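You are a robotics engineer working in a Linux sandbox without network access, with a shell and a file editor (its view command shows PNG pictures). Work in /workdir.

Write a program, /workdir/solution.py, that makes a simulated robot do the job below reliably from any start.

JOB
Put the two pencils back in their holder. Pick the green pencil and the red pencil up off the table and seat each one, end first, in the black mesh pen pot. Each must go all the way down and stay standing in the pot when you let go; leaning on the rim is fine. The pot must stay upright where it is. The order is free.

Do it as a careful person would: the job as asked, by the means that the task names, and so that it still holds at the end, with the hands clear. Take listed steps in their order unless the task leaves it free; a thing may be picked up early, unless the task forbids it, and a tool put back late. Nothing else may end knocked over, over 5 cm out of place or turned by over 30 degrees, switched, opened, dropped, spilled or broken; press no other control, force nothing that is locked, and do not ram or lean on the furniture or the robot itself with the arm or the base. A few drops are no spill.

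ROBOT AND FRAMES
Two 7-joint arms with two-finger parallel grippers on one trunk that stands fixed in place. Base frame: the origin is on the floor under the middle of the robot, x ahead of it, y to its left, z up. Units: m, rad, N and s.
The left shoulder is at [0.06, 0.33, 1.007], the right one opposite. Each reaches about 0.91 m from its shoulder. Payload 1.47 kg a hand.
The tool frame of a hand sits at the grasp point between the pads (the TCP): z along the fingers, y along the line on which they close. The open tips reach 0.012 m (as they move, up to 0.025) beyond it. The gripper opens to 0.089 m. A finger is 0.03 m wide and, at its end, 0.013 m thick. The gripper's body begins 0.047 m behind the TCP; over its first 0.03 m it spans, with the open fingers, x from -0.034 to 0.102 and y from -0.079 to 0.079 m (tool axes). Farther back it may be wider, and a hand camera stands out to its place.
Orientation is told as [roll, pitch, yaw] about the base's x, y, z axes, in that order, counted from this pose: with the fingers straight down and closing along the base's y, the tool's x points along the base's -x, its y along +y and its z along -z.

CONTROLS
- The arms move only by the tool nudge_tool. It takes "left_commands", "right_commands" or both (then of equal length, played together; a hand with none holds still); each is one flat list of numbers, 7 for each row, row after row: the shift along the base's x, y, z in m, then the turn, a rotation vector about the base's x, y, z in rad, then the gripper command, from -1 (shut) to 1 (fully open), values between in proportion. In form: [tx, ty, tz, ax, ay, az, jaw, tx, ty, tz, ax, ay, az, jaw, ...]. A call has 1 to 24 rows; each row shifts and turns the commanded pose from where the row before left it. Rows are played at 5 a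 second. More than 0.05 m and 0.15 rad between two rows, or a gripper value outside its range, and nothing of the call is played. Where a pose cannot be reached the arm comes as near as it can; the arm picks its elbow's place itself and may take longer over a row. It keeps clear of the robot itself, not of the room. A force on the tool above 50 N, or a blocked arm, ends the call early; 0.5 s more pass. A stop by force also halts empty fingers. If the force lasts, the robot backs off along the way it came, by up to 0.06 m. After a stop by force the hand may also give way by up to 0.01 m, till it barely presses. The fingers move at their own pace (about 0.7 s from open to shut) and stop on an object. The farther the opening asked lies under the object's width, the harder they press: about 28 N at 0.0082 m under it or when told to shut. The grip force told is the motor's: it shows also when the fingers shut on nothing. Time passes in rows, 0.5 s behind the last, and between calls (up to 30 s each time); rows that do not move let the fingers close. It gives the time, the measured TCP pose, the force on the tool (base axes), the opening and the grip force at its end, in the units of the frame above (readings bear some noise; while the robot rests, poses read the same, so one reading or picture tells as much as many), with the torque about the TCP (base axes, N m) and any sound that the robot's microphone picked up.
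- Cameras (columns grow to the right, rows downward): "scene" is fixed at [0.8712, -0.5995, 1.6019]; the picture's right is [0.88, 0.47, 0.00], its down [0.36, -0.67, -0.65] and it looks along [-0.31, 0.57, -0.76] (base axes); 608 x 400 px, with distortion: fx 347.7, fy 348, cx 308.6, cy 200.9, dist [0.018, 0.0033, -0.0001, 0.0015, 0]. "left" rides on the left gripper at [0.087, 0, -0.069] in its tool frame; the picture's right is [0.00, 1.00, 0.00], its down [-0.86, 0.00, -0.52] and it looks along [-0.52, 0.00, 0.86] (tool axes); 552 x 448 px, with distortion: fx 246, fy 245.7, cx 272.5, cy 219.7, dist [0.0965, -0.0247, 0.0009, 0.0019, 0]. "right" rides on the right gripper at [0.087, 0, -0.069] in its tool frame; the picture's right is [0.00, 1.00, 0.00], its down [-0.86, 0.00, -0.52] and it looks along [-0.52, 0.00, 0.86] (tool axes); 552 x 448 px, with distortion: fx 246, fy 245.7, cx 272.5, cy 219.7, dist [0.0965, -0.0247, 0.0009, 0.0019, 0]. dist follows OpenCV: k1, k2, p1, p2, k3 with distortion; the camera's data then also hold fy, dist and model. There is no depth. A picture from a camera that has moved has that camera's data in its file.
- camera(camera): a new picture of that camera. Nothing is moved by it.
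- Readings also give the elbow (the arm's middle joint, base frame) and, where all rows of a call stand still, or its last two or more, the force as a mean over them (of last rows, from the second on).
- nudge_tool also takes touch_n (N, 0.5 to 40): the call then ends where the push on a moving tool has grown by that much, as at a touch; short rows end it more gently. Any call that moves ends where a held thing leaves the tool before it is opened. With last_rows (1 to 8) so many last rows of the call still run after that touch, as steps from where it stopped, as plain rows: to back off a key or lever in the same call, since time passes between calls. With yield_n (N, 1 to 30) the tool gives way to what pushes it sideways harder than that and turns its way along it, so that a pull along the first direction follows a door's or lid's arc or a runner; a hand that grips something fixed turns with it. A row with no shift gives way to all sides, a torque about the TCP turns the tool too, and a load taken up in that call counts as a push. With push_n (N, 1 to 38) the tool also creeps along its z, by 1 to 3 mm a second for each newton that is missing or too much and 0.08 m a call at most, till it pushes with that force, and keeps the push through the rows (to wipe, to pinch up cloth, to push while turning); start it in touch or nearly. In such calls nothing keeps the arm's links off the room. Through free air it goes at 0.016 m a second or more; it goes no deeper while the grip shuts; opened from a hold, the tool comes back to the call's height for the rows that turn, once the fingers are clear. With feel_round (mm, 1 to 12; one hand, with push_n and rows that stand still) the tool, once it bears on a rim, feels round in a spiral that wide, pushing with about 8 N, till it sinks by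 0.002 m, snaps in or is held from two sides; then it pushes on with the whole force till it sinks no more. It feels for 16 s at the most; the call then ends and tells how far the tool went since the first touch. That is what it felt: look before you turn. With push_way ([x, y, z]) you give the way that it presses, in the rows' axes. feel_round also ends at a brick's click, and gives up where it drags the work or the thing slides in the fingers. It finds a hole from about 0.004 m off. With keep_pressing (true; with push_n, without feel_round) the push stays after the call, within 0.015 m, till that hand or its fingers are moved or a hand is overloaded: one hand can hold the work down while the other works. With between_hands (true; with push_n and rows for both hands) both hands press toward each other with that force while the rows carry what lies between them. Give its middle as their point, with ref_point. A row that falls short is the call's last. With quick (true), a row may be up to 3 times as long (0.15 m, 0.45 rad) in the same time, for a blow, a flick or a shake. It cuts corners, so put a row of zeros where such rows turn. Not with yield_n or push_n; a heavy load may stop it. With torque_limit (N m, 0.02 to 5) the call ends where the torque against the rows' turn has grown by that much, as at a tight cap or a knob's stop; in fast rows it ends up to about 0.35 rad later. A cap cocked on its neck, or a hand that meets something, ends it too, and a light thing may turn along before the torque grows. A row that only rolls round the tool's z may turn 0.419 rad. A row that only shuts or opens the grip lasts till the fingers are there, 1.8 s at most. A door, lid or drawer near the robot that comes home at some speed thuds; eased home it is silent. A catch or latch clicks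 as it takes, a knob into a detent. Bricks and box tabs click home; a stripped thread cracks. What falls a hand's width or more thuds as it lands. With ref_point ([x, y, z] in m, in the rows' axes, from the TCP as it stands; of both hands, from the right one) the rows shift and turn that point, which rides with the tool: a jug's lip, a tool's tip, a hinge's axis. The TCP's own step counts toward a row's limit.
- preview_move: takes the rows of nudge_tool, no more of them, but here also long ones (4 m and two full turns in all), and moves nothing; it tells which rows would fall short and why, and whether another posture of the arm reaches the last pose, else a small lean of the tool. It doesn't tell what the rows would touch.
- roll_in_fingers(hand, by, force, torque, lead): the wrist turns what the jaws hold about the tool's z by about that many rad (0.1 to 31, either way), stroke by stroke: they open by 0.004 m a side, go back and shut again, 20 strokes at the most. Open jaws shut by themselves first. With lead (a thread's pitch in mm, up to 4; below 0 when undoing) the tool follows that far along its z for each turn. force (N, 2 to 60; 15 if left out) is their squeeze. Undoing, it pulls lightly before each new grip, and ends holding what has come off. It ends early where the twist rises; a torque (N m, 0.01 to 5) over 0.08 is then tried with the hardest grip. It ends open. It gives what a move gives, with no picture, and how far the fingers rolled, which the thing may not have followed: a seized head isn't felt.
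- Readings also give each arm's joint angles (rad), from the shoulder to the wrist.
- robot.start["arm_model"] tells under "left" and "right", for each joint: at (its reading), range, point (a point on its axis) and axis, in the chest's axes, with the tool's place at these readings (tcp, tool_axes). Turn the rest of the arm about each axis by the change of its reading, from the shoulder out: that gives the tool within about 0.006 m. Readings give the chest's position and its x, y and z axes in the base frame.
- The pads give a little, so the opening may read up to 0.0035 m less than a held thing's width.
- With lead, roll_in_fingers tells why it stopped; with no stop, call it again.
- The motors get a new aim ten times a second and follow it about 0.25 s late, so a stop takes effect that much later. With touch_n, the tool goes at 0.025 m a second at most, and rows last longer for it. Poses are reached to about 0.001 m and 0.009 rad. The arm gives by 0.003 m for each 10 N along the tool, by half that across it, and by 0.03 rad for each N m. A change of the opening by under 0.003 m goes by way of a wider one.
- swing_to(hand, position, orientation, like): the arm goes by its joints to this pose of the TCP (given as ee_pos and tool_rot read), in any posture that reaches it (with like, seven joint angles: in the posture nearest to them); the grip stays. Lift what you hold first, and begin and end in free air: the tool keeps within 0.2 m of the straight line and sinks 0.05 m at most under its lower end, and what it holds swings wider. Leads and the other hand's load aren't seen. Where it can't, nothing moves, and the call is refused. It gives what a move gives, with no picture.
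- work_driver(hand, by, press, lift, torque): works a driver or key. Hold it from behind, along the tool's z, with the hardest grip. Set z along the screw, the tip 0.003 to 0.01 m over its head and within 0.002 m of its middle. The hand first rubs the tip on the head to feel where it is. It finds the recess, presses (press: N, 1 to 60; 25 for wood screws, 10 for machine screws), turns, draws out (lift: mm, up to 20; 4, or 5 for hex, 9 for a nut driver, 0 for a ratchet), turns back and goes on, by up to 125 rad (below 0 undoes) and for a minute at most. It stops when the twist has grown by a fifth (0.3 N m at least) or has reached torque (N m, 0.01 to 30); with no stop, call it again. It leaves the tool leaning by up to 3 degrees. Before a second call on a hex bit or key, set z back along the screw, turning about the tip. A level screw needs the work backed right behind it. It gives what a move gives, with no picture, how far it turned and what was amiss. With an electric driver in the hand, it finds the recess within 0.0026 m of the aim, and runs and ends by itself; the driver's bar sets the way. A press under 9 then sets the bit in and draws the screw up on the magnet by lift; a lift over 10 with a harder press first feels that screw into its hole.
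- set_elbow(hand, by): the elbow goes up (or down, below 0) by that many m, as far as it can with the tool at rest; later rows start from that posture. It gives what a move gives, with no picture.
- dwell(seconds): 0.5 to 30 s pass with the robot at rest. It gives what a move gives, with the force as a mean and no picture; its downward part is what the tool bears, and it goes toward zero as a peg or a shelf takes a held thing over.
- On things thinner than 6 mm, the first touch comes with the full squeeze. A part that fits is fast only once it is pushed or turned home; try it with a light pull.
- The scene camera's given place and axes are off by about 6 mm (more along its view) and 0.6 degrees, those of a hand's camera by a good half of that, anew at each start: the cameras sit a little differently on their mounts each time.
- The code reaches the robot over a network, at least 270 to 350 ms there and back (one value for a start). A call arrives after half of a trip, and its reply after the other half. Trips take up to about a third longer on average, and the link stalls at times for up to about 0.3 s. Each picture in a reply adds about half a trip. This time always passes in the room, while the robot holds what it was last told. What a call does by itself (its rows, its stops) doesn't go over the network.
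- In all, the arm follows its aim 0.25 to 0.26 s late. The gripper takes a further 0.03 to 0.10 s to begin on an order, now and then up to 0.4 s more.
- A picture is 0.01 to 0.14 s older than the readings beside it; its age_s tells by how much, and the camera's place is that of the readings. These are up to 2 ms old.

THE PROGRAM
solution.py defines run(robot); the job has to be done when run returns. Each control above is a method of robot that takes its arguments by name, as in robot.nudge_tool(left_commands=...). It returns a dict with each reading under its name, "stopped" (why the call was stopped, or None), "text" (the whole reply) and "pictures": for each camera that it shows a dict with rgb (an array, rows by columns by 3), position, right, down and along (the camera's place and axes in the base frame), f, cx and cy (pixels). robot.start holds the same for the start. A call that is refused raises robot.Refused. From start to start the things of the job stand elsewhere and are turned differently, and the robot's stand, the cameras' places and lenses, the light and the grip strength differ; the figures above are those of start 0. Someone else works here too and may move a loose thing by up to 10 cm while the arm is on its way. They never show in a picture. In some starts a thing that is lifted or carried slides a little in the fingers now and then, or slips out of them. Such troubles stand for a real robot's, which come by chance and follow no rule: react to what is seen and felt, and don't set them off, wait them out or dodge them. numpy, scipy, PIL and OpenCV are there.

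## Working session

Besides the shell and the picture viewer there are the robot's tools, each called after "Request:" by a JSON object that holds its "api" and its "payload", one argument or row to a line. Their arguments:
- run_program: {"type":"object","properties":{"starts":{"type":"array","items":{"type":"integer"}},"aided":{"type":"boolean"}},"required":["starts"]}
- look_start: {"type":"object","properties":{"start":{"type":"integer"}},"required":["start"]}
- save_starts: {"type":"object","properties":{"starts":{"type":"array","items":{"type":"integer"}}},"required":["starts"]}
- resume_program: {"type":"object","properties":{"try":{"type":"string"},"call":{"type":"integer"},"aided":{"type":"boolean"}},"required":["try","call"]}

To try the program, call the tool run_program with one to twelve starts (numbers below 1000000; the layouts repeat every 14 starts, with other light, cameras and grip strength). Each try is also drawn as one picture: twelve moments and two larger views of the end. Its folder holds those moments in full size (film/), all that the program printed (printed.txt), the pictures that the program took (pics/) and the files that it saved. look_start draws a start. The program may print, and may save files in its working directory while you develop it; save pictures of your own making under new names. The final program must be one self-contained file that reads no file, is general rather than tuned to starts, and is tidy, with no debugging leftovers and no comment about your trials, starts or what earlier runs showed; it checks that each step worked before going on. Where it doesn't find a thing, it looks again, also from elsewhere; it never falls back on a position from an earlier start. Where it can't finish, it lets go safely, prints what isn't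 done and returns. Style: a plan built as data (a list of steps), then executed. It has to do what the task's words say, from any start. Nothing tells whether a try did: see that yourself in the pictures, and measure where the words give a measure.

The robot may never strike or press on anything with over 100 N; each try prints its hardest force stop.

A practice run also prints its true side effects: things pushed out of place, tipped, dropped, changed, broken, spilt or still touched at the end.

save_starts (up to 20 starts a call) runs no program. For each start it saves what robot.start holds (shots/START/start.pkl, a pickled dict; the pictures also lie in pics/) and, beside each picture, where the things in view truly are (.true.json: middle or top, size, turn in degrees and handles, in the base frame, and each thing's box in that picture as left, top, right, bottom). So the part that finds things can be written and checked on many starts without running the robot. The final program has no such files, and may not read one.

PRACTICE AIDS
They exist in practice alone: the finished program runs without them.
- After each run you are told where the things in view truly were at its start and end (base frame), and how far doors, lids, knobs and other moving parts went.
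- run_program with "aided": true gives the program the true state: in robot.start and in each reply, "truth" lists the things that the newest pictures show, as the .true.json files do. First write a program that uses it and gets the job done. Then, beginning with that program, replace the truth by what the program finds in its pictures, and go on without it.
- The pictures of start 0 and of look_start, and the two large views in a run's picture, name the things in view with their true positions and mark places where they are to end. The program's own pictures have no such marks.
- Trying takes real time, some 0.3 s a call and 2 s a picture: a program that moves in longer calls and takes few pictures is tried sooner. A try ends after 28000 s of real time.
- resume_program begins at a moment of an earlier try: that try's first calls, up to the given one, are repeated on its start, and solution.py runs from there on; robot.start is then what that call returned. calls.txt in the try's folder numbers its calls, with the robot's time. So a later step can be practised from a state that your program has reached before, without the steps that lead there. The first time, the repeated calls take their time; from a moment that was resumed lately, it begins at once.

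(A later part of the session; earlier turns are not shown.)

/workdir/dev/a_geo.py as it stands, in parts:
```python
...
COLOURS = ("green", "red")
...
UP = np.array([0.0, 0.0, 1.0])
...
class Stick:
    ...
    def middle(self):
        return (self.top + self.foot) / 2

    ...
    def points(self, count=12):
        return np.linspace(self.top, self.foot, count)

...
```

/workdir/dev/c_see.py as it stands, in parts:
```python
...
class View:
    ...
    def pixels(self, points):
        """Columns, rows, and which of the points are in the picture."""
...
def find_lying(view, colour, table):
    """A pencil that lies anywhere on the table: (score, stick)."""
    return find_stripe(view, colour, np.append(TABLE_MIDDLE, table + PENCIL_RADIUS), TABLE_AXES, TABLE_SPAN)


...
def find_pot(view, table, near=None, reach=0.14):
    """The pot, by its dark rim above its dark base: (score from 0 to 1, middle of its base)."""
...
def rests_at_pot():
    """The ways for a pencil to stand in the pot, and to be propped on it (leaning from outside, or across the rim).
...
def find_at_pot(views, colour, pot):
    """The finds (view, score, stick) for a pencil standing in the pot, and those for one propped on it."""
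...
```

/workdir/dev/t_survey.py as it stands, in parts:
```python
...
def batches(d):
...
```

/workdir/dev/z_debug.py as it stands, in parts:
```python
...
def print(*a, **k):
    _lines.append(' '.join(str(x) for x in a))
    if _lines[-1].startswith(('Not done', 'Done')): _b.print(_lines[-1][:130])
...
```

```bash
cd /workdir/dev; cat d_body.py e_job.py
```

```text
# ---------------------------------------------------------------- moving

class Setback(Exception):
    """A step did not work."""


def other_hand(hand):
    return HANDS[1 - HANDS.index(hand)]


class Body:
    """The robot's controls in terms of poses, with its newest readings."""

    def __init__(self, robot):
        self.robot, self.now = robot, robot.start
        self.arms = {hand: Arm(robot.start, hand) for hand in HANDS}
        self.asked_gap = dict.fromkeys(HANDS, FULL_GAP)

    def pose(self, hand):
        axes = Rotation.from_euler("xyz", self.now[f"{hand}_tool_rot"]).as_matrix() @ DOWN_AXES
        return frame(axes, self.now[f"{hand}_ee_pos"])

    def joints(self, hand):
        return np.array(self.now[f"{hand}_joint angles"])

    def gap(self, hand):
        return self.now[f"{hand}_finger_gap"]

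    def holds(self, hand):
        return self.asked_gap[hand] == 0 and PENCIL_RADIUS < self.gap(hand) < 2.5 * PENCIL_RADIUS

    def balls(self, hand):
        return self.arms[hand].balls(self.joints(hand)[None], FULL_GAP)[0]

    def look(self, camera):
        return View(camera, self.robot.camera(camera=camera)["pictures"][camera])

    def is_at(self, hand, pose, slack):
        here = self.pose(hand)
        return (np.linalg.norm(here[:3, 3] - pose[:3, 3]) < slack
                and np.linalg.norm(turn_between(here, pose)) < 8 * slack)

    def rows(self, hand, way):
        jaw = np.full(len(way) - 1, 2 * self.asked_gap[hand] / FULL_GAP - 1)
        return np.column_stack([np.diff(way[:, :3, 3], axis=0), turn_between(way[:-1], way[1:]), jaw])

    def play(self, hand, poses, stride, **options):
        """Goes through the poses; returns why the hand was stopped, or None."""
        rows = self.rows(hand, densify([self.pose(hand), *poses], stride, 0.14))
        for part in np.array_split(rows, (len(rows) + 23) // 24):
            self.now = self.robot.nudge_tool(**{f"{hand}_commands": part.ravel().tolist()}, **options)
            if self.now["stopped"]:
                return self.now["stopped"]
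        return None

    def move(self, hand, poses, stride=0.03):
        """Goes through the poses in free air."""
        stopped = self.play(hand, poses, stride)
        if stopped or not self.is_at(hand, poses[-1], 0.008):
            raise Setback(stopped or f"the {hand} hand did not get where it was sent")

    def feel(self, hand, poses, stride, push):
        """Goes slowly through the poses; returns whether the hand was stopped on the way."""
        return bool(self.play(hand, poses, stride, touch_n=push))

    def grip(self, hand, gap):
        if gap != self.asked_gap[hand]:
            self.asked_gap[hand] = gap
            for _ in range(3):
                if not self.play(hand, [self.pose(hand)] * 3, 1.0) and self.gap(hand) > gap - 0.005:
                    return
            raise Setback(f"the {hand} fingers did not move as asked")

    def can_follow(self, hand, poses):
        """Asks the robot whether its arm would follow the poses from where it is."""
        picks = np.unique(np.linspace(0, len(poses) - 1, 24).round().astype(int))
        rows = self.rows(hand, np.array([self.pose(hand), *np.array(poses)[picks]]))
        reply = self.robot.preview_move(**{f"{hand}_commands": rows.ravel().tolist()})
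        return "fall short" not in reply["text"]

    def swing(self, hand, joints, world):
        """Goes to a posture by the joints, if that way is free; returns whether the arm is there."""
        arm = self.arms[hand]
        if np.abs(joints - self.joints(hand)).max() < 0.05:
            return True
        balls = arm.balls(np.linspace(self.joints(hand), joints, 30), FULL_GAP)
        gaps = np.minimum(world.berth(balls), gap_between(balls, self.balls(other_hand(hand))))
        if gaps.min() < min(0.02, gaps[0] - 0.002):
            return False
        pose = arm.chain(joints[None])[2][0]
        angles = Rotation.from_matrix(pose[:3, :3] @ DOWN_AXES).as_euler("xyz")
        try:
            self.now = self.robot.swing_to(hand=hand, position=pose[:3, 3].tolist(),
                                           orientation=angles.tolist(), like=joints.tolist())
        except self.robot.Refused:
            return False
        return not self.now["stopped"] and self.is_at(hand, pose, 0.015)


# ---------------------------------------------------------------- the job

MOST_ATTEMPTS = 30
SEARCH_AIMS = ((0.72, 0.25), (0.85, 0.08), (0.65, 0.45))    # for the left hand; mirrored for the right


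class Job:
    """The state of the work, the steps that a plan is made of, and what they need."""

    def __init__(self, robot):
        self.body, self.world = Body(robot), World()
        self.fresh_views = [View(*entry) for entry in robot.start["pictures"].items()]
        self.table_map = TableMap(self.fresh_views, self.world.table)
        self.pot_sightings = {}
        self.failed_grasps = []
        self.route = self.held = self.picked_from = None
        self.watching = False

    @property
    def hand(self):
        return self.route.hand

    @property
    def arm(self):
        return self.body.arms[self.hand]

    # ---- getting about

    def go(self, poses, stride=0.03):
        """Moves the working hand through free air, if the model shows the way to be free."""
        trail = follow(self.arm, self.body.joints(self.hand), densify([self.body.pose(self.hand), *poses], 0.03, 0.2))
        if trail is None:
            raise Setback("the way is out of reach")
        gaps = self.world.clearance(self.arm.balls(trail, self.body.asked_gap[self.hand]))
        if gaps.min() < min(0, gaps[0]) - 0.003:
            raise Setback("the way is not free")
        self.body.move(self.hand, poses, stride)

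    def rise(self, hand, height=TRAVEL_HEIGHT):
        """Takes an empty hand up to where it may swing, and opens it wide."""
        for _ in range(2):
            pose = self.body.pose(hand)
            missing = self.world.table + height - pose[2, 3]
            if missing > 0.01:
                self.body.play(hand, [above(self.body.arms[hand], pose, share * (missing + 0.02))
                                      for share in (0.3, 0.6, 1.0)], 0.025)
        self.body.grip(hand, FULL_GAP)

    def travel(self, hand, joints):
        """Swings an empty hand to a posture, straight or by the parked one; returns whether it got there."""
        swing = functools.partial(self.body.swing, hand, world=self.world)
        for height in (TRAVEL_HEIGHT, TRAVEL_HEIGHT + 0.1):
            self.rise(hand, height)
            if swing(joints) or swing(PARKED) and swing(joints):
                return True
        return False

    def park(self):
        """Draws both hands back; returns whether they got there."""
        waiting = [hand for hand in HANDS if not self.travel(hand, PARKED)]
        return all(self.travel(hand, PARKED) for hand in waiting)

    def post(self, hand, aim, dip, shunned=(), route=None):
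        """Sends a hand to where its camera looks at a point; returns whether it got there."""
        busy = self.body.balls(other_hand(hand))
        busy = np.vstack([busy, route.swept]) if route else busy
        postures = lookouts(self.body.arms[hand], self.world, aim, dip, busy, shunned, route)
        return any(self.travel(hand, joints) for joints in itertools.islice(postures, 3))

    def post_watcher(self, shunned=()):
        return self.post(other_hand(self.hand), self.world.pot + 0.13 * UP, 0.45, shunned, self.route)

    # ---- looking

    def note_pot(self, camera, place):
        """Takes the pot to be at the mean of the cameras' newest sightings that agree with this one."""
        self.pot_sightings = {name: old for name, old in self.pot_sightings.items()
                              if name != "scene" and np.linalg.norm(old - place) < 0.02} | {camera: place}
        before, self.world.pot = self.world.pot, np.mean(list(self.pot_sightings.values()), 0)
        self.world.standing = {colour: stick.moved(frame(np.eye(3), self.world.pot - before))
                               for colour, stick in self.world.standing.items()}

    def sight_pot(self, view):
        """Whether the view shows the pot; to be believed in a new place, it has to show clearly."""
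        score, place = find_pot(view, self.world.table, self.world.pot)
        seen = score > (POT_FAINT if np.linalg.norm(place - self.world.pot) < 0.02 else 1.6 * POT_FAINT)
        if seen:
            self.note_pot(view.camera, place)
        return seen

    def watch_pot(self):
        """Finds the pot with the idle hand's camera, from another side if need be; returns that view."""
        shunned = []
        for _ in range(3):
            view = self.body.look(other_hand(self.hand))
            if self.sight_pot(view):
                return view
            shunned.append(view.eye)
            self.post_watcher(shunned)
        raise Setback("the pot is not in sight")

    def sight_pencil(self, colour):
        """The lying pencil as the working hand's camera shows it, or None; the other camera checks the pot."""
        view = self.body.look(self.hand)
        self.sight_pot(self.body.look(other_hand(self.hand)))
        return find_again(view, colour, self.world.lying[colour])

    def vantages(self):
        """Batches of views of the table, each from other places than those before."""
        if self.fresh_views:
            views, self.fresh_views = self.fresh_views, None
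            yield views
        eyes, scene = [], ["scene"]
        for aim in (None, SEARCH_AIMS[0], None, *SEARCH_AIMS[1:]):
            if aim is None and self.world.pot is None:
                continue
            for hand, side in zip(HANDS, (1, -1)):
                if aim is None:
                    self.post(hand, self.world.pot + 0.08 * UP, 0.55, eyes)
                else:
                    self.post(hand, np.array([aim[0], side * aim[1], self.world.table]), 0.9, eyes)
                eyes.append(carried(self.body.pose(hand), [CAMERA_PLACE])[0])
            yield [self.body.look(camera) for camera in (*HANDS, *scene)]
            scene = []

    def survey(self):
        """Finds the pot and the pencils, each in two views that agree; looks on until it has them all.

        From one side, a lying, a standing and a propped pencil can look alike: one reading has to lead clearly.
        """
        world, views, pots, stripes = self.world, [], [], {colour: [] for colour in COLOURS}
        for batch in self.vantages():
            views += batch
            pots += [find for find in ((view, *find_pot(view, world.table)) for view in batch) if find[1] > POT_FAINT]
            sightings = agreed(pots, lambda a, b: np.linalg.norm(a - b))
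            for view, _, place in reversed(sightings[:2]):
                self.note_pot(view.camera, place)
            world.lying, world.standing = {}, {}
            for colour in COLOURS:
                finds = ((view, *find_lying(view, colour, world.table)) for view in batch)
                stripes[colour] += [find for find in finds if find[1] > PENCIL_FAINT]
                standing, propped = find_at_pot(views, colour, world.pot) if sightings else ([], [])
                lying = agreed(stripes[colour], Stick.distance_to)
                _, second, best = sorted((lying, standing, propped), key=support)
                if support(best) > support(second) + 0.5:
                    (world.standing if best is standing else world.lying)[colour] = best[0][2]
            if len(sightings) > 1 and len(world.lying) + len(world.standing) == len(COLOURS):
                return
        if not sightings:
            raise Setback("the pot is not to be found")

    # ---- choosing

    def bias(self, hand, grasp):
        """A cost on grasps like those that have failed."""
        return sum(cost for old_hand, old, cost in self.failed_grasps if
                   (old_hand, old.tilt, old.flip) == (hand, grasp.tilt, grasp.flip) and old.way @ grasp.way > 0.9)

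    def seat_route(self, colour):
        return next(seat_routes(self.body.arms, colour, self.world, self.bias), None)

    def relay_route(self, colour):
        return next(relay_routes(self.body.arms, colour, self.world, self.table_map, self.bias), None)

    def slide_route(self, colour):
        return next(slide_routes(self.body.arms, colour, self.world, self.table_map, self.bias), None)

    def deliver(self, options, bias):
        """Carries the held pencil to the hover of the best goal that the arm can get to from here."""
        body, joints = self.body, self.body.joints(self.hand)
        idle = body.balls(other_hand(self.hand))
        ranked = sorted(((cost + bias(goal) + 0.12 * np.abs(hover - joints).sum(), goal, hover)
                         for cost, goal, hover in options(self.arm, self.held, self.world)), key=first)
        for _, goal, hover in ranked[:40]:
            trip = delivery(self.arm, joints, goal, hover, self.held, self.world)
            if (trip and gap_between(self.arm.balls(np.vstack(trip[1:]), PICK_GAP), idle).min() > 0
                    and body.can_follow(self.hand, trip[0][1:])):
                at_goal = self.arm.balls(trip[2][::2], PICK_GAP).reshape(-1, 4)
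                self.route = replace(self.route, goal=goal, swept=at_goal, at_goal=at_goal)
                body.move(self.hand, trip[0][1:])
                return self.check_hold()
        raise Setback("there is no way to the goal with this hold")

    def check_hold(self):
        if not self.body.holds(self.hand):
            raise Setback("the pencil is not in the fingers")

    # ---- the steps

    def choose_seat(self, colour):
        self.begin(colour in self.world.lying and self.seat_route(colour))

    def choose_relay(self, colour):
        self.begin(colour in self.world.lying and self.relay_route(colour))

    def choose_slide(self, colour):
        self.begin(colour in self.world.lying and self.slide_route(colour))

    def begin(self, route):
        """Brings the working hand high over the pencil, and the other to where it watches the pot."""
        if not route:
            raise Setback("there is no route for the pencil")
        self.route = route
        self.watching = self.post_watcher()
        if not (self.watching and self.travel(self.hand, route.entry)):
            if not (self.park() and self.travel(self.hand, route.entry)):
                raise Setback("the hand could not get over the pencil")
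            self.watching = self.post_watcher()

    def approach(self, colour):
        """Comes down astride the pencil, looking on the way and following it if it has moved.

        A close look that disagrees sends the hand up for a better one, which then decides.
        """
        body, hand, grasp, lying = self.body, self.hand, self.route.grasp, self.world.lying
        doubted = False
        for _ in range(5):
            self.go([above(self.arm, grasp.pose(lying[colour]), LOOK_HEIGHT)])
            body.grip(hand, FULL_GAP)
            seen = self.sight_pencil(colour)
            if seen is None:
                raise Setback("the pencil is not where it was seen")
            moved, lying[colour] = seen.distance_to(lying[colour]), seen
            if moved > 0.03:
                doubted = False
                continue
            pose = self.checked_grasp(colour)
            body.grip(hand, grasp.gap)
            self.go([above(self.arm, pose, LOOK_HEIGHT)])
            if body.feel(hand, [above(self.arm, pose, 0.05), shifted(pose, 0.014 * UP)], 0.005, 4):
                raise Setback("something is under the fingers")
            close = self.sight_pencil(colour)
            if (close and close.distance_to(seen) < 0.015) or (doubted and moved < 0.012):
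                return
            doubted = True
            self.go([above(self.arm, pose, LOOK_HEIGHT)])
        raise Setback("the pencil could not be placed between the fingers")

    def checked_grasp(self, colour):
        """The pose of the chosen grasp, if it still works where the things are now."""
        grasp = self.route.grasp
        pose = grasp.pose(self.world.lying[colour])
        joints, reached = self.arm.solve(pose[None], self.body.joints(self.hand)[None])
        if not reached[0] or self.world.clearance(self.arm.balls(joints, grasp.gap))[0] < grasp.margin - 0.005:
            raise Setback("the chosen grasp no longer fits")
        return pose

    def take(self, colour):
        """Feels for the table, unless the pencil is propped up; shuts the fingers on the pencil and lifts it."""
        body, hand, grasp, stick = self.body, self.hand, self.route.grasp, self.world.lying[colour]
        if self.world.is_propped(stick):
            body.feel(hand, [grasp.pose(stick)], 0.0015, 2)
        elif not body.feel(hand, [shifted(grasp.pose(stick), -0.01 * UP)], 0.0015, 3):
            raise Setback("the fingers felt no table")
        self.held, self.picked_from = grasp.held(stick), grasp.aligned(stick)
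        body.grip(hand, 0)
        self.check_hold()
        del self.world.lying[colour]
        body.move(hand, [above(self.arm, body.pose(hand), LIFT_HEIGHT)], 0.015)
        self.check_hold()

    def slide(self, colour):
        """Presses the shut fingertips lightly on the pencil and slides it along its length."""
        body, hand, stick = self.body, self.hand, self.world.lying[colour]
        pose = self.route.grasp.pose(stick)
        body.feel(hand, [shifted(pose, -0.005 * UP)], 0.0015, 2)
        if body.pose(hand)[2, 3] < pose[2, 3] + 0.003:
            raise Setback("the fingertips missed the pencil")
        shift = stick.way * ((self.route.goal.place.middle - stick.middle) @ stick.way)
        body.play(hand, [shifted(body.pose(hand), shift)], 0.007, push_n=3, push_way=(-UP).tolist())
        body.move(hand, [above(self.arm, body.pose(hand), LOOK_HEIGHT)], 0.015)
        self.rise(hand)

    def carry(self, colour, tried=()):
        """Brings the pencil upright over the pot, to another side of it than those tried."""
        planned = self.route.goal
        self.sight_pot(self.body.look(other_hand(self.hand)))
        self.deliver(seat_options, lambda seat: abs(seat.heading - planned.heading) + 2 * tried.count(seat.aside))
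        self.watching = self.watching or self.post_watcher()

    def aim(self, colour, tried=()):
        """Looks at the pot and at how the pencil sits in the fingers, until the one is over the other."""
        for _ in range(4):
            pose, view = self.body.pose(self.hand), self.watch_pot()
            score, seen = find_held(view, colour, pose, self.held)
            if score > PENCIL_FAINT and seen.distance_to(self.held) > 0.008:
                self.held = seen
            hover = self.route.goal.hover(self.held, self.world)
            if self.body.is_at(self.hand, hover, 0.012):
                return self.body.move(self.hand, [hover])
            self.carry(colour, tried)
        raise Setback("the pencil could not be brought over the pot")

    def lower(self, colour):
        """Lowers the pencil until it stands on the pot's floor.

        A touch at another depth than the floor's is believed only if it comes again at another spot.
        """
        body, hand, tried, touches = self.body, self.hand, [], []
        for _ in range(4):
            seated, top, pot = self.route.goal.pose(self.held, self.world), body.pose(hand), self.world.pot
            touched = body.feel(hand, [shifted(seated, 0.06 * UP)], 0.003, 3)
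            self.check_hold()
            self.watch_pot()
            if not touched and np.linalg.norm(self.world.pot - pot) < 0.016:
                touched = (body.feel(hand, [shifted(seated, 0.018 * UP)], 0.003, 3)
                           or body.feel(hand, [shifted(seated, -0.02 * UP)], 0.0015, 2))
                self.check_hold()
                self.sight_pot(body.look(other_hand(hand)))
            in_place = np.linalg.norm(self.world.pot - pot) < 0.016
            height = body.pose(hand)[2, 3] - seated[2, 3]
            if touched and in_place and height < 0.045:
                if height < 0.016 or any(abs(height - earlier) < 0.003 for earlier in touches):
                    return
                touches.append(height)
            if in_place:
                tried.append(self.route.goal.aside)
            body.move(hand, [top], 0.015)
            self.carry(colour, tried)
            self.aim(colour, tried)
        raise Setback("the pencil did not go down to the pot's floor")

    def lay_down(self, colour):
        """Lays the held pencil on a free part of the table, best at the place planned or where it lay."""
        wanted = self.route.goal.place if isinstance(self.route.goal, Rest) else self.picked_from
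        places = [] if self.world.is_propped(wanted) else [(-3, wanted)]
        places += self.table_map.free_places(self.body.arms, colour, self.world)
        self.deliver(functools.partial(rest_options, places), lambda rest: 0)
        pose = self.route.goal.pose(self.held, self.world)
        if not (self.body.feel(self.hand, [shifted(pose, 0.012 * UP)], 0.004, 3)
                or self.body.feel(self.hand, [shifted(pose, -0.01 * UP)], 0.0015, 3)):
            raise Setback("the fingers felt no table")

    def release(self, colour):
        """Opens the fingers and draws the hand away."""
        self.body.grip(self.hand, PICK_GAP)
        self.body.play(self.hand, self.route.goal.retreat(self.body.pose(self.hand)), 0.02)
        self.rise(self.hand)

    def confirm_lying(self, colour):
        self.route = None
        self.survey()
        if colour not in self.world.lying:
            raise Setback("the pencil is not seen on the table")

    def confirm_standing(self, colour):
        self.world.standing[colour] = self.held.moved(self.route.goal.pose(self.held, self.world))
        self.route = None
        self.survey()
        if colour not in self.world.standing:
            raise Setback("the pencil is not seen standing in the pot")

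    # ---- after a setback

    def recover(self):
        """Puts down what is held and takes the working hand up and out of the way."""
        if not self.route:
            return
        body, hand = self.body, self.hand
        never_lifted = self.route.colour in self.world.lying
        self.failed_grasps.append((hand, self.route.grasp, 1.0 if never_lifted else 0.3))
        if body.holds(hand):
            try:
                self.put_back()
            except Setback:
                if body.holds(hand):
                    pose = body.pose(hand)
                    body.feel(hand, [shifted(pose, (self.world.table - pose[2, 3]) * UP)], 0.003, 3)
        body.grip(hand, max(PICK_GAP, body.asked_gap[hand]))
        self.rise(hand)
        self.route = None

    def put_back(self):
        """Draws the held pencil out of the pot, if it is in there, and lays it on the table."""
        pose = self.body.pose(self.hand)
        foot = self.held.moved(pose).foot
        if np.linalg.norm((foot - self.world.pot)[:2]) < POT_RADIUS + 0.01:
            self.body.move(self.hand, [shifted(pose, max(self.world.skyline + 0.035 - foot[2], 0) * UP)], 0.015)
        self.lay_down(self.route.colour)


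@dataclass
class Step:
    action: Callable
    colour: str


SLIDE = (Job.choose_slide, Job.approach, Job.slide, Job.confirm_lying)
RELAY = (Job.choose_relay, Job.approach, Job.take, Job.lay_down, Job.release, Job.confirm_lying)
SEAT = (Job.choose_seat, Job.approach, Job.take, Job.carry, Job.aim, Job.lower, Job.release, Job.confirm_standing)


def make_plan(job):
    """The steps for the pencils that lie within reach, the one nearest to the pot first."""
    world, plan = job.world, []
    for colour in sorted(world.lying, key=lambda name: world.pot_gap(world.lying[name].balls())):
        for find_route, actions in ((job.seat_route, SEAT), (job.relay_route, RELAY + SEAT),
                                    (job.slide_route, SLIDE + SEAT)):
            if find_route(colour):
                plan += [Step(action, colour) for action in actions]
                break
    return plan


def run(robot):
    job, idle_attempts = Job(robot), 0
    for _ in range(MOST_ATTEMPTS):
        plan = []
        try:
            job.recover()
            job.survey()
            plan = make_plan(job)
            for step in plan:
                print(f"{step.colour} pencil: {step.action.__name__}")
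                step.action(job, step.colour)
        except (Setback, robot.Refused) as trouble:
            print(f"Setback: {trouble}")
        idle_attempts = 0 if plan else idle_attempts + 1
        if len(job.world.standing) == len(COLOURS) or idle_attempts == 2:
            break
    undone = [f"the {colour} pencil is not in the pot" for colour in COLOURS if colour not in job.world.standing]
    try:
        job.recover()
        if not job.park():
            raise Setback("the way back is not free")
    except (Setback, robot.Refused) as trouble:
        undone.append(f"the hands are not drawn back ({trouble})")
    print("Not done: " + "; ".join(undone) if undone else "Done: both pencils stand in the pot.")
```

```bash
cd /workdir/dev; cat t_plan.py common.py z_debug.py x_press.py build.sh brief.py mont.py
```

```text
from common import *
exec(''.join(open(f).read() for f in ('a_geo.py','b_plan.py','c_see.py','d_body.py','e_job.py')))
import time,sys
def world_of(i):
    T=json.load(open(f'/workdir/shots/{i%14}/pics/000_scene.true.json'))['things']
    P=[o for o in T if o['name']=='pencil']; pot=[o for o in T if o['name']=='pen pot'][0]
    w=World(pot=np.array(pot['centre'][:2]+[0.76]))
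    for c,o in zip(('green','red'),P): w.lying[c]=Stick.around(np.array(o['centre']),level(np.radians(o['yaw'])))
    return w
class R:
    def __init__(s,i): s.start=start(i)
def stand(w,c,heading):
    a=level(heading); foot=w.pot-0.025*a+0.003*UP; rim=w.pot+0.034*a+0.098*UP
    w.standing[c]=Stick(foot+0.172*unit(rim-foot),foot); w.lying.pop(c,None)
def show(r): return f'{r.hand} tilt {r.grasp.tilt} flip {r.grasp.flip} back {r.grasp.back} skew {r.grasp.skew} '+(f'head {r.goal.heading:.2f} {r.goal.lean} {r.goal.aside}' if isinstance(r.goal,Seat) else f'rest {r.goal.place.middle[:2].round(2)} {r.goal.heading:.1f}')
if __name__=='__main__':
  for i in map(int,sys.argv[1:]) if len(sys.argv)>1 else range(14):
    job=Job(R(i)); w=job.world=world_of(i)
    for c in sorted(w.lying,key=lambda n:w.pot_gap(w.lying[n].balls())):
        t=time.time(); r=job.seat_route(c)
        if r is None:
            r=job.relay_route(c)
            if r is None: print(i,c,'NONE'); continue
            print(i,c,'RELAY',show(r),'%.1fs'%(time.time()-t)); w.lying[c]=r.goal.place; r=job.seat_route(c)
        o=other_hand(r.hand); lo=next(lookouts(job.body.arms[o],w,w.pot+0.13*UP,0.45,r.swept,(),r),None)
        print(i,c,show(r),'%.1fs'%(time.time()-t),None if lo is None else job.body.arms[o].chain(lo[None])[2][0,:3,3].round(2))
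        stand(w,c,r.goal.heading)
import json, pickle, numpy as np, cv2
np.set_printoptions(precision=4,suppress=True,linewidth=160)
def loadpic(path):
    p=json.load(open(path[:-4]+'.json'))
    for k in ('position','right','down','along','dist'): p[k]=np.array(p[k],float)
    p['rgb']=cv2.imread(path)[:,:,::-1].copy()
    return p
def start(i): return pickle.load(open(f'/workdir/shots/{i}/start.pkl','rb'))
def truth(i):
    t={}
    for c in ('scene','left','right'):
        for o in json.load(open(f'/workdir/shots/{i}/pics/000_{c}.true.json'))['things']:
            t[(o['name'],tuple(o['centre']))]=o
    return list(t.values())
def proj(p,X):
    X=np.asarray(X,float); d=X-p['position']
    z=d@p['along']; x=d@p['right']/z; y=d@p['down']/z
    k1,k2,p1,p2,k3=p['dist']; r2=x*x+y*y; f=1+r2*(k1+r2*(k2+r2*k3))
    return np.stack([p['f']*(x*f+2*p1*x*y+p2*(r2+2*x*x))+p['cx'],p['fy']*(y*f+p1*(r2+2*y*y)+2*p2*x*y)+p['cy']],-1)
def ray(p,uv):
    K=np.array([[p['f'],0,p['cx']],[0,p['fy'],p['cy']],[0,0,1]])
    n=cv2.undistortPoints(np.array(uv,float).reshape(-1,1,2),K,np.array(p['dist'],float)).reshape(-1,2)
    return n[:,:1]*p['right']+n[:,1:]*p['down']+p['along']
def hit(p,uv,ax,val):
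    r=ray(p,uv); return p['position']+r*((val-p['position'][ax])/r[:,ax])[:,None]
def tri(ps,uvs):
    A=np.zeros((3,3));b=np.zeros(3)
    for p,uv in zip(ps,uvs):
        r=ray(p,uv)[0]; r/=np.linalg.norm(r); M=np.eye(3)-np.outer(r,r); A+=M; b+=M@p['position']
    return np.linalg.solve(A,b)


# ---- development wrapper
import pickle as _pickle
_run = run
import builtins as _b
_lines = []
def print(*a, **k):
    _lines.append(' '.join(str(x) for x in a))
    if _lines[-1].startswith(('Not done', 'Done')): _b.print(_lines[-1][:130])
class _Spy:
    def __init__(self, robot):
        self._r = robot; self.start = robot.start; self.Refused = robot.Refused; self.n = 0; self.log = []; self.last = None
    def __getattr__(self, name):
        f = getattr(self._r, name)
        def call(**k):
            self.n += 1
            try: r = f(**k)
            except self._r.Refused as e:
                print(f'   [{self.n}] {name} REFUSED', e); self.n -= 1; raise
            tr = [o for o in r.get('truth', []) if o['name'] in ('pencil', 'pen pot')]
            if name == 'camera':
                print(f'   [{self.n}] camera', k['camera'], [(o['name'][-3:], o['centre'], o['yaw'], o['tilt']) for o in tr])
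                p = r['pictures'][k['camera']]
                self.log.append(dict(n=self.n, camera=k['camera'], truth=tr, now=self.last, position=np.array(p['position'])))
            elif name == 'preview_move': print(f'   [{self.n}] preview', r['text'])
            else:
                h = k.get('hand') or ('left' if 'left_commands' in k else 'right')
                self.last = {a: b for a, b in r.items() if a not in ('pictures', 'text', 'truth')}
                extra = {a: b for a, b in r.items() if not a.startswith(('left', 'right', 'chest')) and not a.startswith('stopped') and a not in ('pictures', 'text', 'truth', 'time')}
                print(f'   [{self.n}] t={r["time"]} {name} {h} rows={len(k.get(h+"_commands", []))//7}', r[h + '_ee_pos'], 'gap', r[h + '_finger_gap'], r[h + '_finger_force'], 'F', r[h+'_force'], 'q', np.round(r[h + '_joint angles'], 2), (r['stopped'] or '')[:110], extra or '')
            return r
        return call
def _wrap(name, fmt):
    f = globals()[name]
    def g(*a, **k):
        r = f(*a, **k); print('      ' + name, fmt(a, r)); return r
    globals()[name] = g
_wrap('find_lying', lambda a, r: f'{a[0].camera} {a[1]} {r[0]:.2f} {r[1].middle[:2]} {np.degrees(bearing(r[1].way)):.0f}')
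_wrap('find_pot', lambda a, r: f'{a[0].camera} {r[0]:.2f} {r[1][:2]}')
_wrap('find_held', lambda a, r: f'{r[0]:.2f} off {r[1].distance_to(a[3]):.4f} mid {r[1].middle} prior {a[3].middle}')
_wrap('find_at_pot', lambda a, r: a[1] + ''.join(f' | {n} {np.round([f[1] for f in x],2)} {x[0][2].middle if x else ""}' for n, x in zip(('standing', 'propped'), r)))
_wrap('find_again', lambda a, r: f'{a[0].camera} {a[1]} ' + (f'{r.middle} {np.degrees(bearing(r.way)):.0f}' if r else 'None'))
_begin = Job.begin
def _b2(self, route):
    if route: print('      route', route.hand, route.grasp, route.goal)
    return _begin(self, route)
Job.begin = _b2
def run(robot):
    np.set_printoptions(precision=4, suppress=True, linewidth=200)
    spy = _Spy(robot)
    try: _run(spy)
    except Exception:
        import traceback; print(traceback.format_exc()); _b.print(traceback.format_exc()[-400:])
    finally:
        _pickle.dump(spy.log, open('log.pkl', 'wb')); open('debug.txt', 'w').write('\n'.join(_lines) + '\n')

def _run(robot):
    job=Job(robot); body=job.body; job.survey(); w=job.world
    def truth():
        t=robot.camera(camera='scene')['truth']; return [o for o in t if o['name']=='pencil'][1]
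    for tilt,skew,back,dirn,dist,push in ((0.5,0.0,0.03,np.pi,0.06,3),(0.7,0.66,0.03,0,0.06,3),(0.9,-1.0,0.015,np.pi,0.05,3),(0.25,0.0,0.086,np.pi/2,0.04,3),(0.7,0.33,0.02,-np.pi/2,0.04,3)):
        o=truth(); st=Stick.around(np.array(o['centre']),level(np.radians(o['yaw']))).pointing(level(0)); w.lying['red']=st
        arm=body.arms['right']; best=None
        for flip in (-1,1):
            g=Grasp(st.way,tilt,flip,back,skew); pose=g.pose(st); q,ok=arm.postures(np.array([pose,above(arm,pose,.25)]))
            if ok.all() and (best is None or arm.strain(q).sum()<best[0]): best=(arm.strain(q).sum(),g,pose,q[1])
        if not best: _b.print('unreachable'); continue
        _,g,pose,q=best; job.travel('right',q); body.move('right',[above(arm,pose,.11)]); body.grip('right',0)
        body.feel('right',[shifted(pose,.02*UP)],.005,4); hit=body.feel('right',[shifted(pose,-.005*UP)],.0015,2); z=body.pose('right')[2,3]-pose[2,3]
        d=dist*level(bearing(st.way)+dirn)
        r=body.play('right',[shifted(body.pose('right'),d)],.005,push_n=push,push_way=[0,0,-1]); f=body.now['right_force']; z2=body.pose('right')[2,3]-pose[2,3]
        body.play('right',[shifted(body.pose('right'),.05*UP)],.01); job.rise('right')
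        o2=truth(); _b.print(tilt,skew,'touch %.4f end %.4f'%(z,z2),r,f,'asked',d[:2].round(3),'got',(np.array(o2['centre'])-o['centre'])[:2].round(3),o['yaw'],o2['yaw'])
#!/bin/sh
cd /workdir/dev
if [ "$1" = final ]; then cat a_geo.py b_plan.py c_see.py d_body.py e_job.py > ../solution.py
else cat a_geo.py b_plan.py c_see.py d_body.py e_job.py z_debug.py > ../solution.py; fi
python -m pyflakes ../solution.py 2>/dev/null || python -c "import ast;ast.parse(open('/workdir/solution.py').read())"
import sys,re,glob,os
ROUTES=os.environ.get('R')
for d in sys.argv[1:]:
  for dd in sorted(glob.glob(f'/workdir/runs/{d}')):
    print('==',dd); prev=[]
    L=open(dd+'/debug.txt').read().split('\n')
    for i,l in enumerate(L):
        if l.startswith('      route') and ROUTES: print(re.sub(r'np.float64|array|\s\s+|way=[^)]*\), |(?<=\.\d\d)\d+|route|Grasp|=','',l)[:120])
        if l.startswith(('Setback','Not done','Traceback')):
            st=[x for x in L[:i] if 'pencil: ' in x][-1:] 
            mv=[x for x in L[:i] if re.match(r'   \[\d+\] t=',x)][-1:]
            cam=[x for x in L[:i] if 'camera' in x and x.count("'cil'")==2][-1:]; cam2=[x for x in L[i:] if 'camera' in x and x.count("'cil'")==2][:1]
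            why='DROP' if ('left the tool' in l or 'not in the fingers' in l) else l[9:70]
            after=re.findall(r"'cil', (\[[^]]*\])",cam2[0]) if cam2 else None
            print('  !',st[0].replace('pencil: ','') if st else '',why,re.sub(r' t=.*rows=\d+| gap.*','',mv[0][3:]) if mv else '','->',after and st and after[st[0].startswith('red')])
            for c in (cam+cam2 if ROUTES else []): print('       ',re.sub(r"['(),]|cil|pot",'',c[c.index('[('):]))
import sys,glob,cv2,numpy as np,os
d=sys.argv[1]; fs=sorted(glob.glob(f'/workdir/runs/{d}*/pics/*.png'))
fs=[f for f in fs if not os.path.basename(f).startswith('000')]
if len(sys.argv)>2:
    lo,hi=map(int,sys.argv[2].split('-')); fs=[f for f in fs if lo<=int(os.path.basename(f)[:3])<=hi]
cols=int(sys.argv[3]) if len(sys.argv)>3 else 3
sc=float(sys.argv[4]) if len(sys.argv)>4 else 1
ims=[]
for f in fs:
    im=cv2.imread(f); c=np.zeros((448,552,3),np.uint8)
    if im.shape[1]>552: im=cv2.resize(im,(552,363),interpolation=cv2.INTER_AREA)
    c[:im.shape[0],:im.shape[1]]=im; cv2.putText(c,os.path.basename(f)[:-4],(5,20),0,0.7,(0,255,255),2); ims.append(c)
while len(ims)%cols: ims.append(ims[0]*0)
m=np.vstack([np.hstack(ims[i:i+cols]) for i in range(0,len(ims),cols)])
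cv2.imwrite('/workdir/m0.png',cv2.resize(m,None,fx=sc,fy=sc,interpolation=cv2.INTER_AREA))
```

```bash
cd /workdir/dev; cat > t_s2.py <<'EOF'
import sys,time
args=sys.argv[1:]; sys.argv=sys.argv[:1]
from t_survey import *
for d,n in zip(args[::2],args[1::2]):
    for e,views in batches('/workdir/runs/'+d):
        if e['n']!=int(n): continue
        pot=[o for o in e['truth'] if o['name']=='pen pot']; pot=np.array(pot[0]['centre'][:2]+[.76])
        print(d,n,pot,[(o['centre']) for o in e['truth'] if o['name']=='pencil'])
        ims=[v.picture['rgb'].copy() for v in views]
        for c in COLOURS:
            t=time.time(); st,pr=find_at_pot(views,c,pot); print(c,'t',round(time.time()-t,2))
            t=time.time(); L=[(v,*find_lying(v,c,.76)) for v in views]; print('  lying t',round(time.time()-t,2),[(v.camera,round(s,2),k.middle.round(3)) for v,s,k in L])
            for name,f,col in (('st',st,(255,255,0)),('pr',pr,(0,255,255))):
                print('  ',name,[(v.camera,round(s,2)) for v,s,_ in f], f[0][2] if f else None)
                if f:
                    for v,im in zip(views,ims):
                        u,w,_=v.pixels(f[0][2].points(8))
                        for a,b in zip(u,w): cv2.circle(im,(int(a),int(b)),1,col,-1)
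        t=time.time(); print([round(find_pot(v,.76)[0],2) for v in views], time.time()-t)
        crops=[]
        for v,im in zip(views,ims):
            u,w,_=v.pixels((pot+0.08*UP)[None]); crops.append(cv2.resize(cv2.getRectSubPix(im,(240,240),(float(u[0]),float(w[0]))),None,fx=2,fy=2))
        cv2.imwrite(f'/workdir/m_{d}.png',np.hstack(crops)[...,::-1])
print([len(f) for f,_ in rests_at_pot()])
EOF
python t_s2.py 008_start28 96 010_start50 115
```

```text
Counter()
008_start28 96 [0.69  0.054 0.76 ] [[0.702, 0.042, 0.835], [0.704, 0.05, 0.835]]
green t 1.52
  lying t 1.4 [('left', 0.3, array([ 0.722, -0.09 ,  0.764])), ('right', 0.74, array([0.739, 0.19 , 0.764])), ('scene', 0.22, array([0.925, 0.317, 0.764]))]
   st [('right', np.float64(0.75))] Stick(top=array([0.7472, 0.0198, 0.9067]), foot=array([0.6582, 0.0516, 0.763 ]))
   pr [('left', np.float64(0.32)), ('scene', np.float64(0.31))] Stick(top=array([0.7274, 0.0578, 0.8971]), foot=array([ 0.706, -0.049,  0.764]))
red t 1.34
  lying t 1.6 [('left', 0.89, array([ 0.774, -0.16 ,  0.764])), ('right', 0.37, array([0.811, 0.321, 0.764])), ('scene', 0.86, array([ 0.706, -0.031,  0.764]))]
   st [('left', np.float64(0.89)), ('scene', np.float64(0.9))] Stick(top=array([0.7336, 0.0808, 0.9168]), foot=array([0.6792, 0.0264, 0.763 ]))
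   pr [('left', np.float64(0.9)), ('scene', np.float64(0.91))] Stick(top=array([0.7325, 0.0677, 0.9006]), foot=array([ 0.713, -0.035,  0.764]))
[0.85, 0.78, 0.35] 0.928269624710083
010_start50 115 [0.78 0.13 0.76] [[0.794, 0.124, 0.835], [0.674, -0.328, 0.764]]
green t 1.24
  lying t 1.14 [('left', 0.88, array([0.989, 0.249, 0.764])), ('right', 0.69, array([0.797, 0.194, 0.764])), ('scene', 0.22, array([0.916, 0.175, 0.764]))]
   st [('left', np.float64(0.84)), ('right', np.float64(0.7)), ('scene', np.float64(0.81))] Stick(top=array([0.8377, 0.1104, 0.9076]), foot=array([0.7482, 0.136 , 0.763 ]))
   pr [('left', np.float64(0.88)), ('right', np.float64(0.8))] Stick(top=array([0.8168, 0.1145, 0.8622]), foot=array([0.915, 0.216, 0.764]))
red t 1.04
  lying t 1.25 [('left', 0.14, array([0.891, 0.327, 0.764])), ('right', 0.39, array([0.911, 0.304, 0.764])), ('scene', 0.96, array([ 0.664, -0.344,  0.764]))]
   st [] None
   pr [('left', np.float64(0.26)), ('right', np.float64(0.27))] Stick(top=array([0.8717, 0.143 , 0.862 ]), foot=array([0.706, 0.189, 0.862]))
[0.8, 0.74, 0.45] 1.1186890602111816
[51984, 53055]
```

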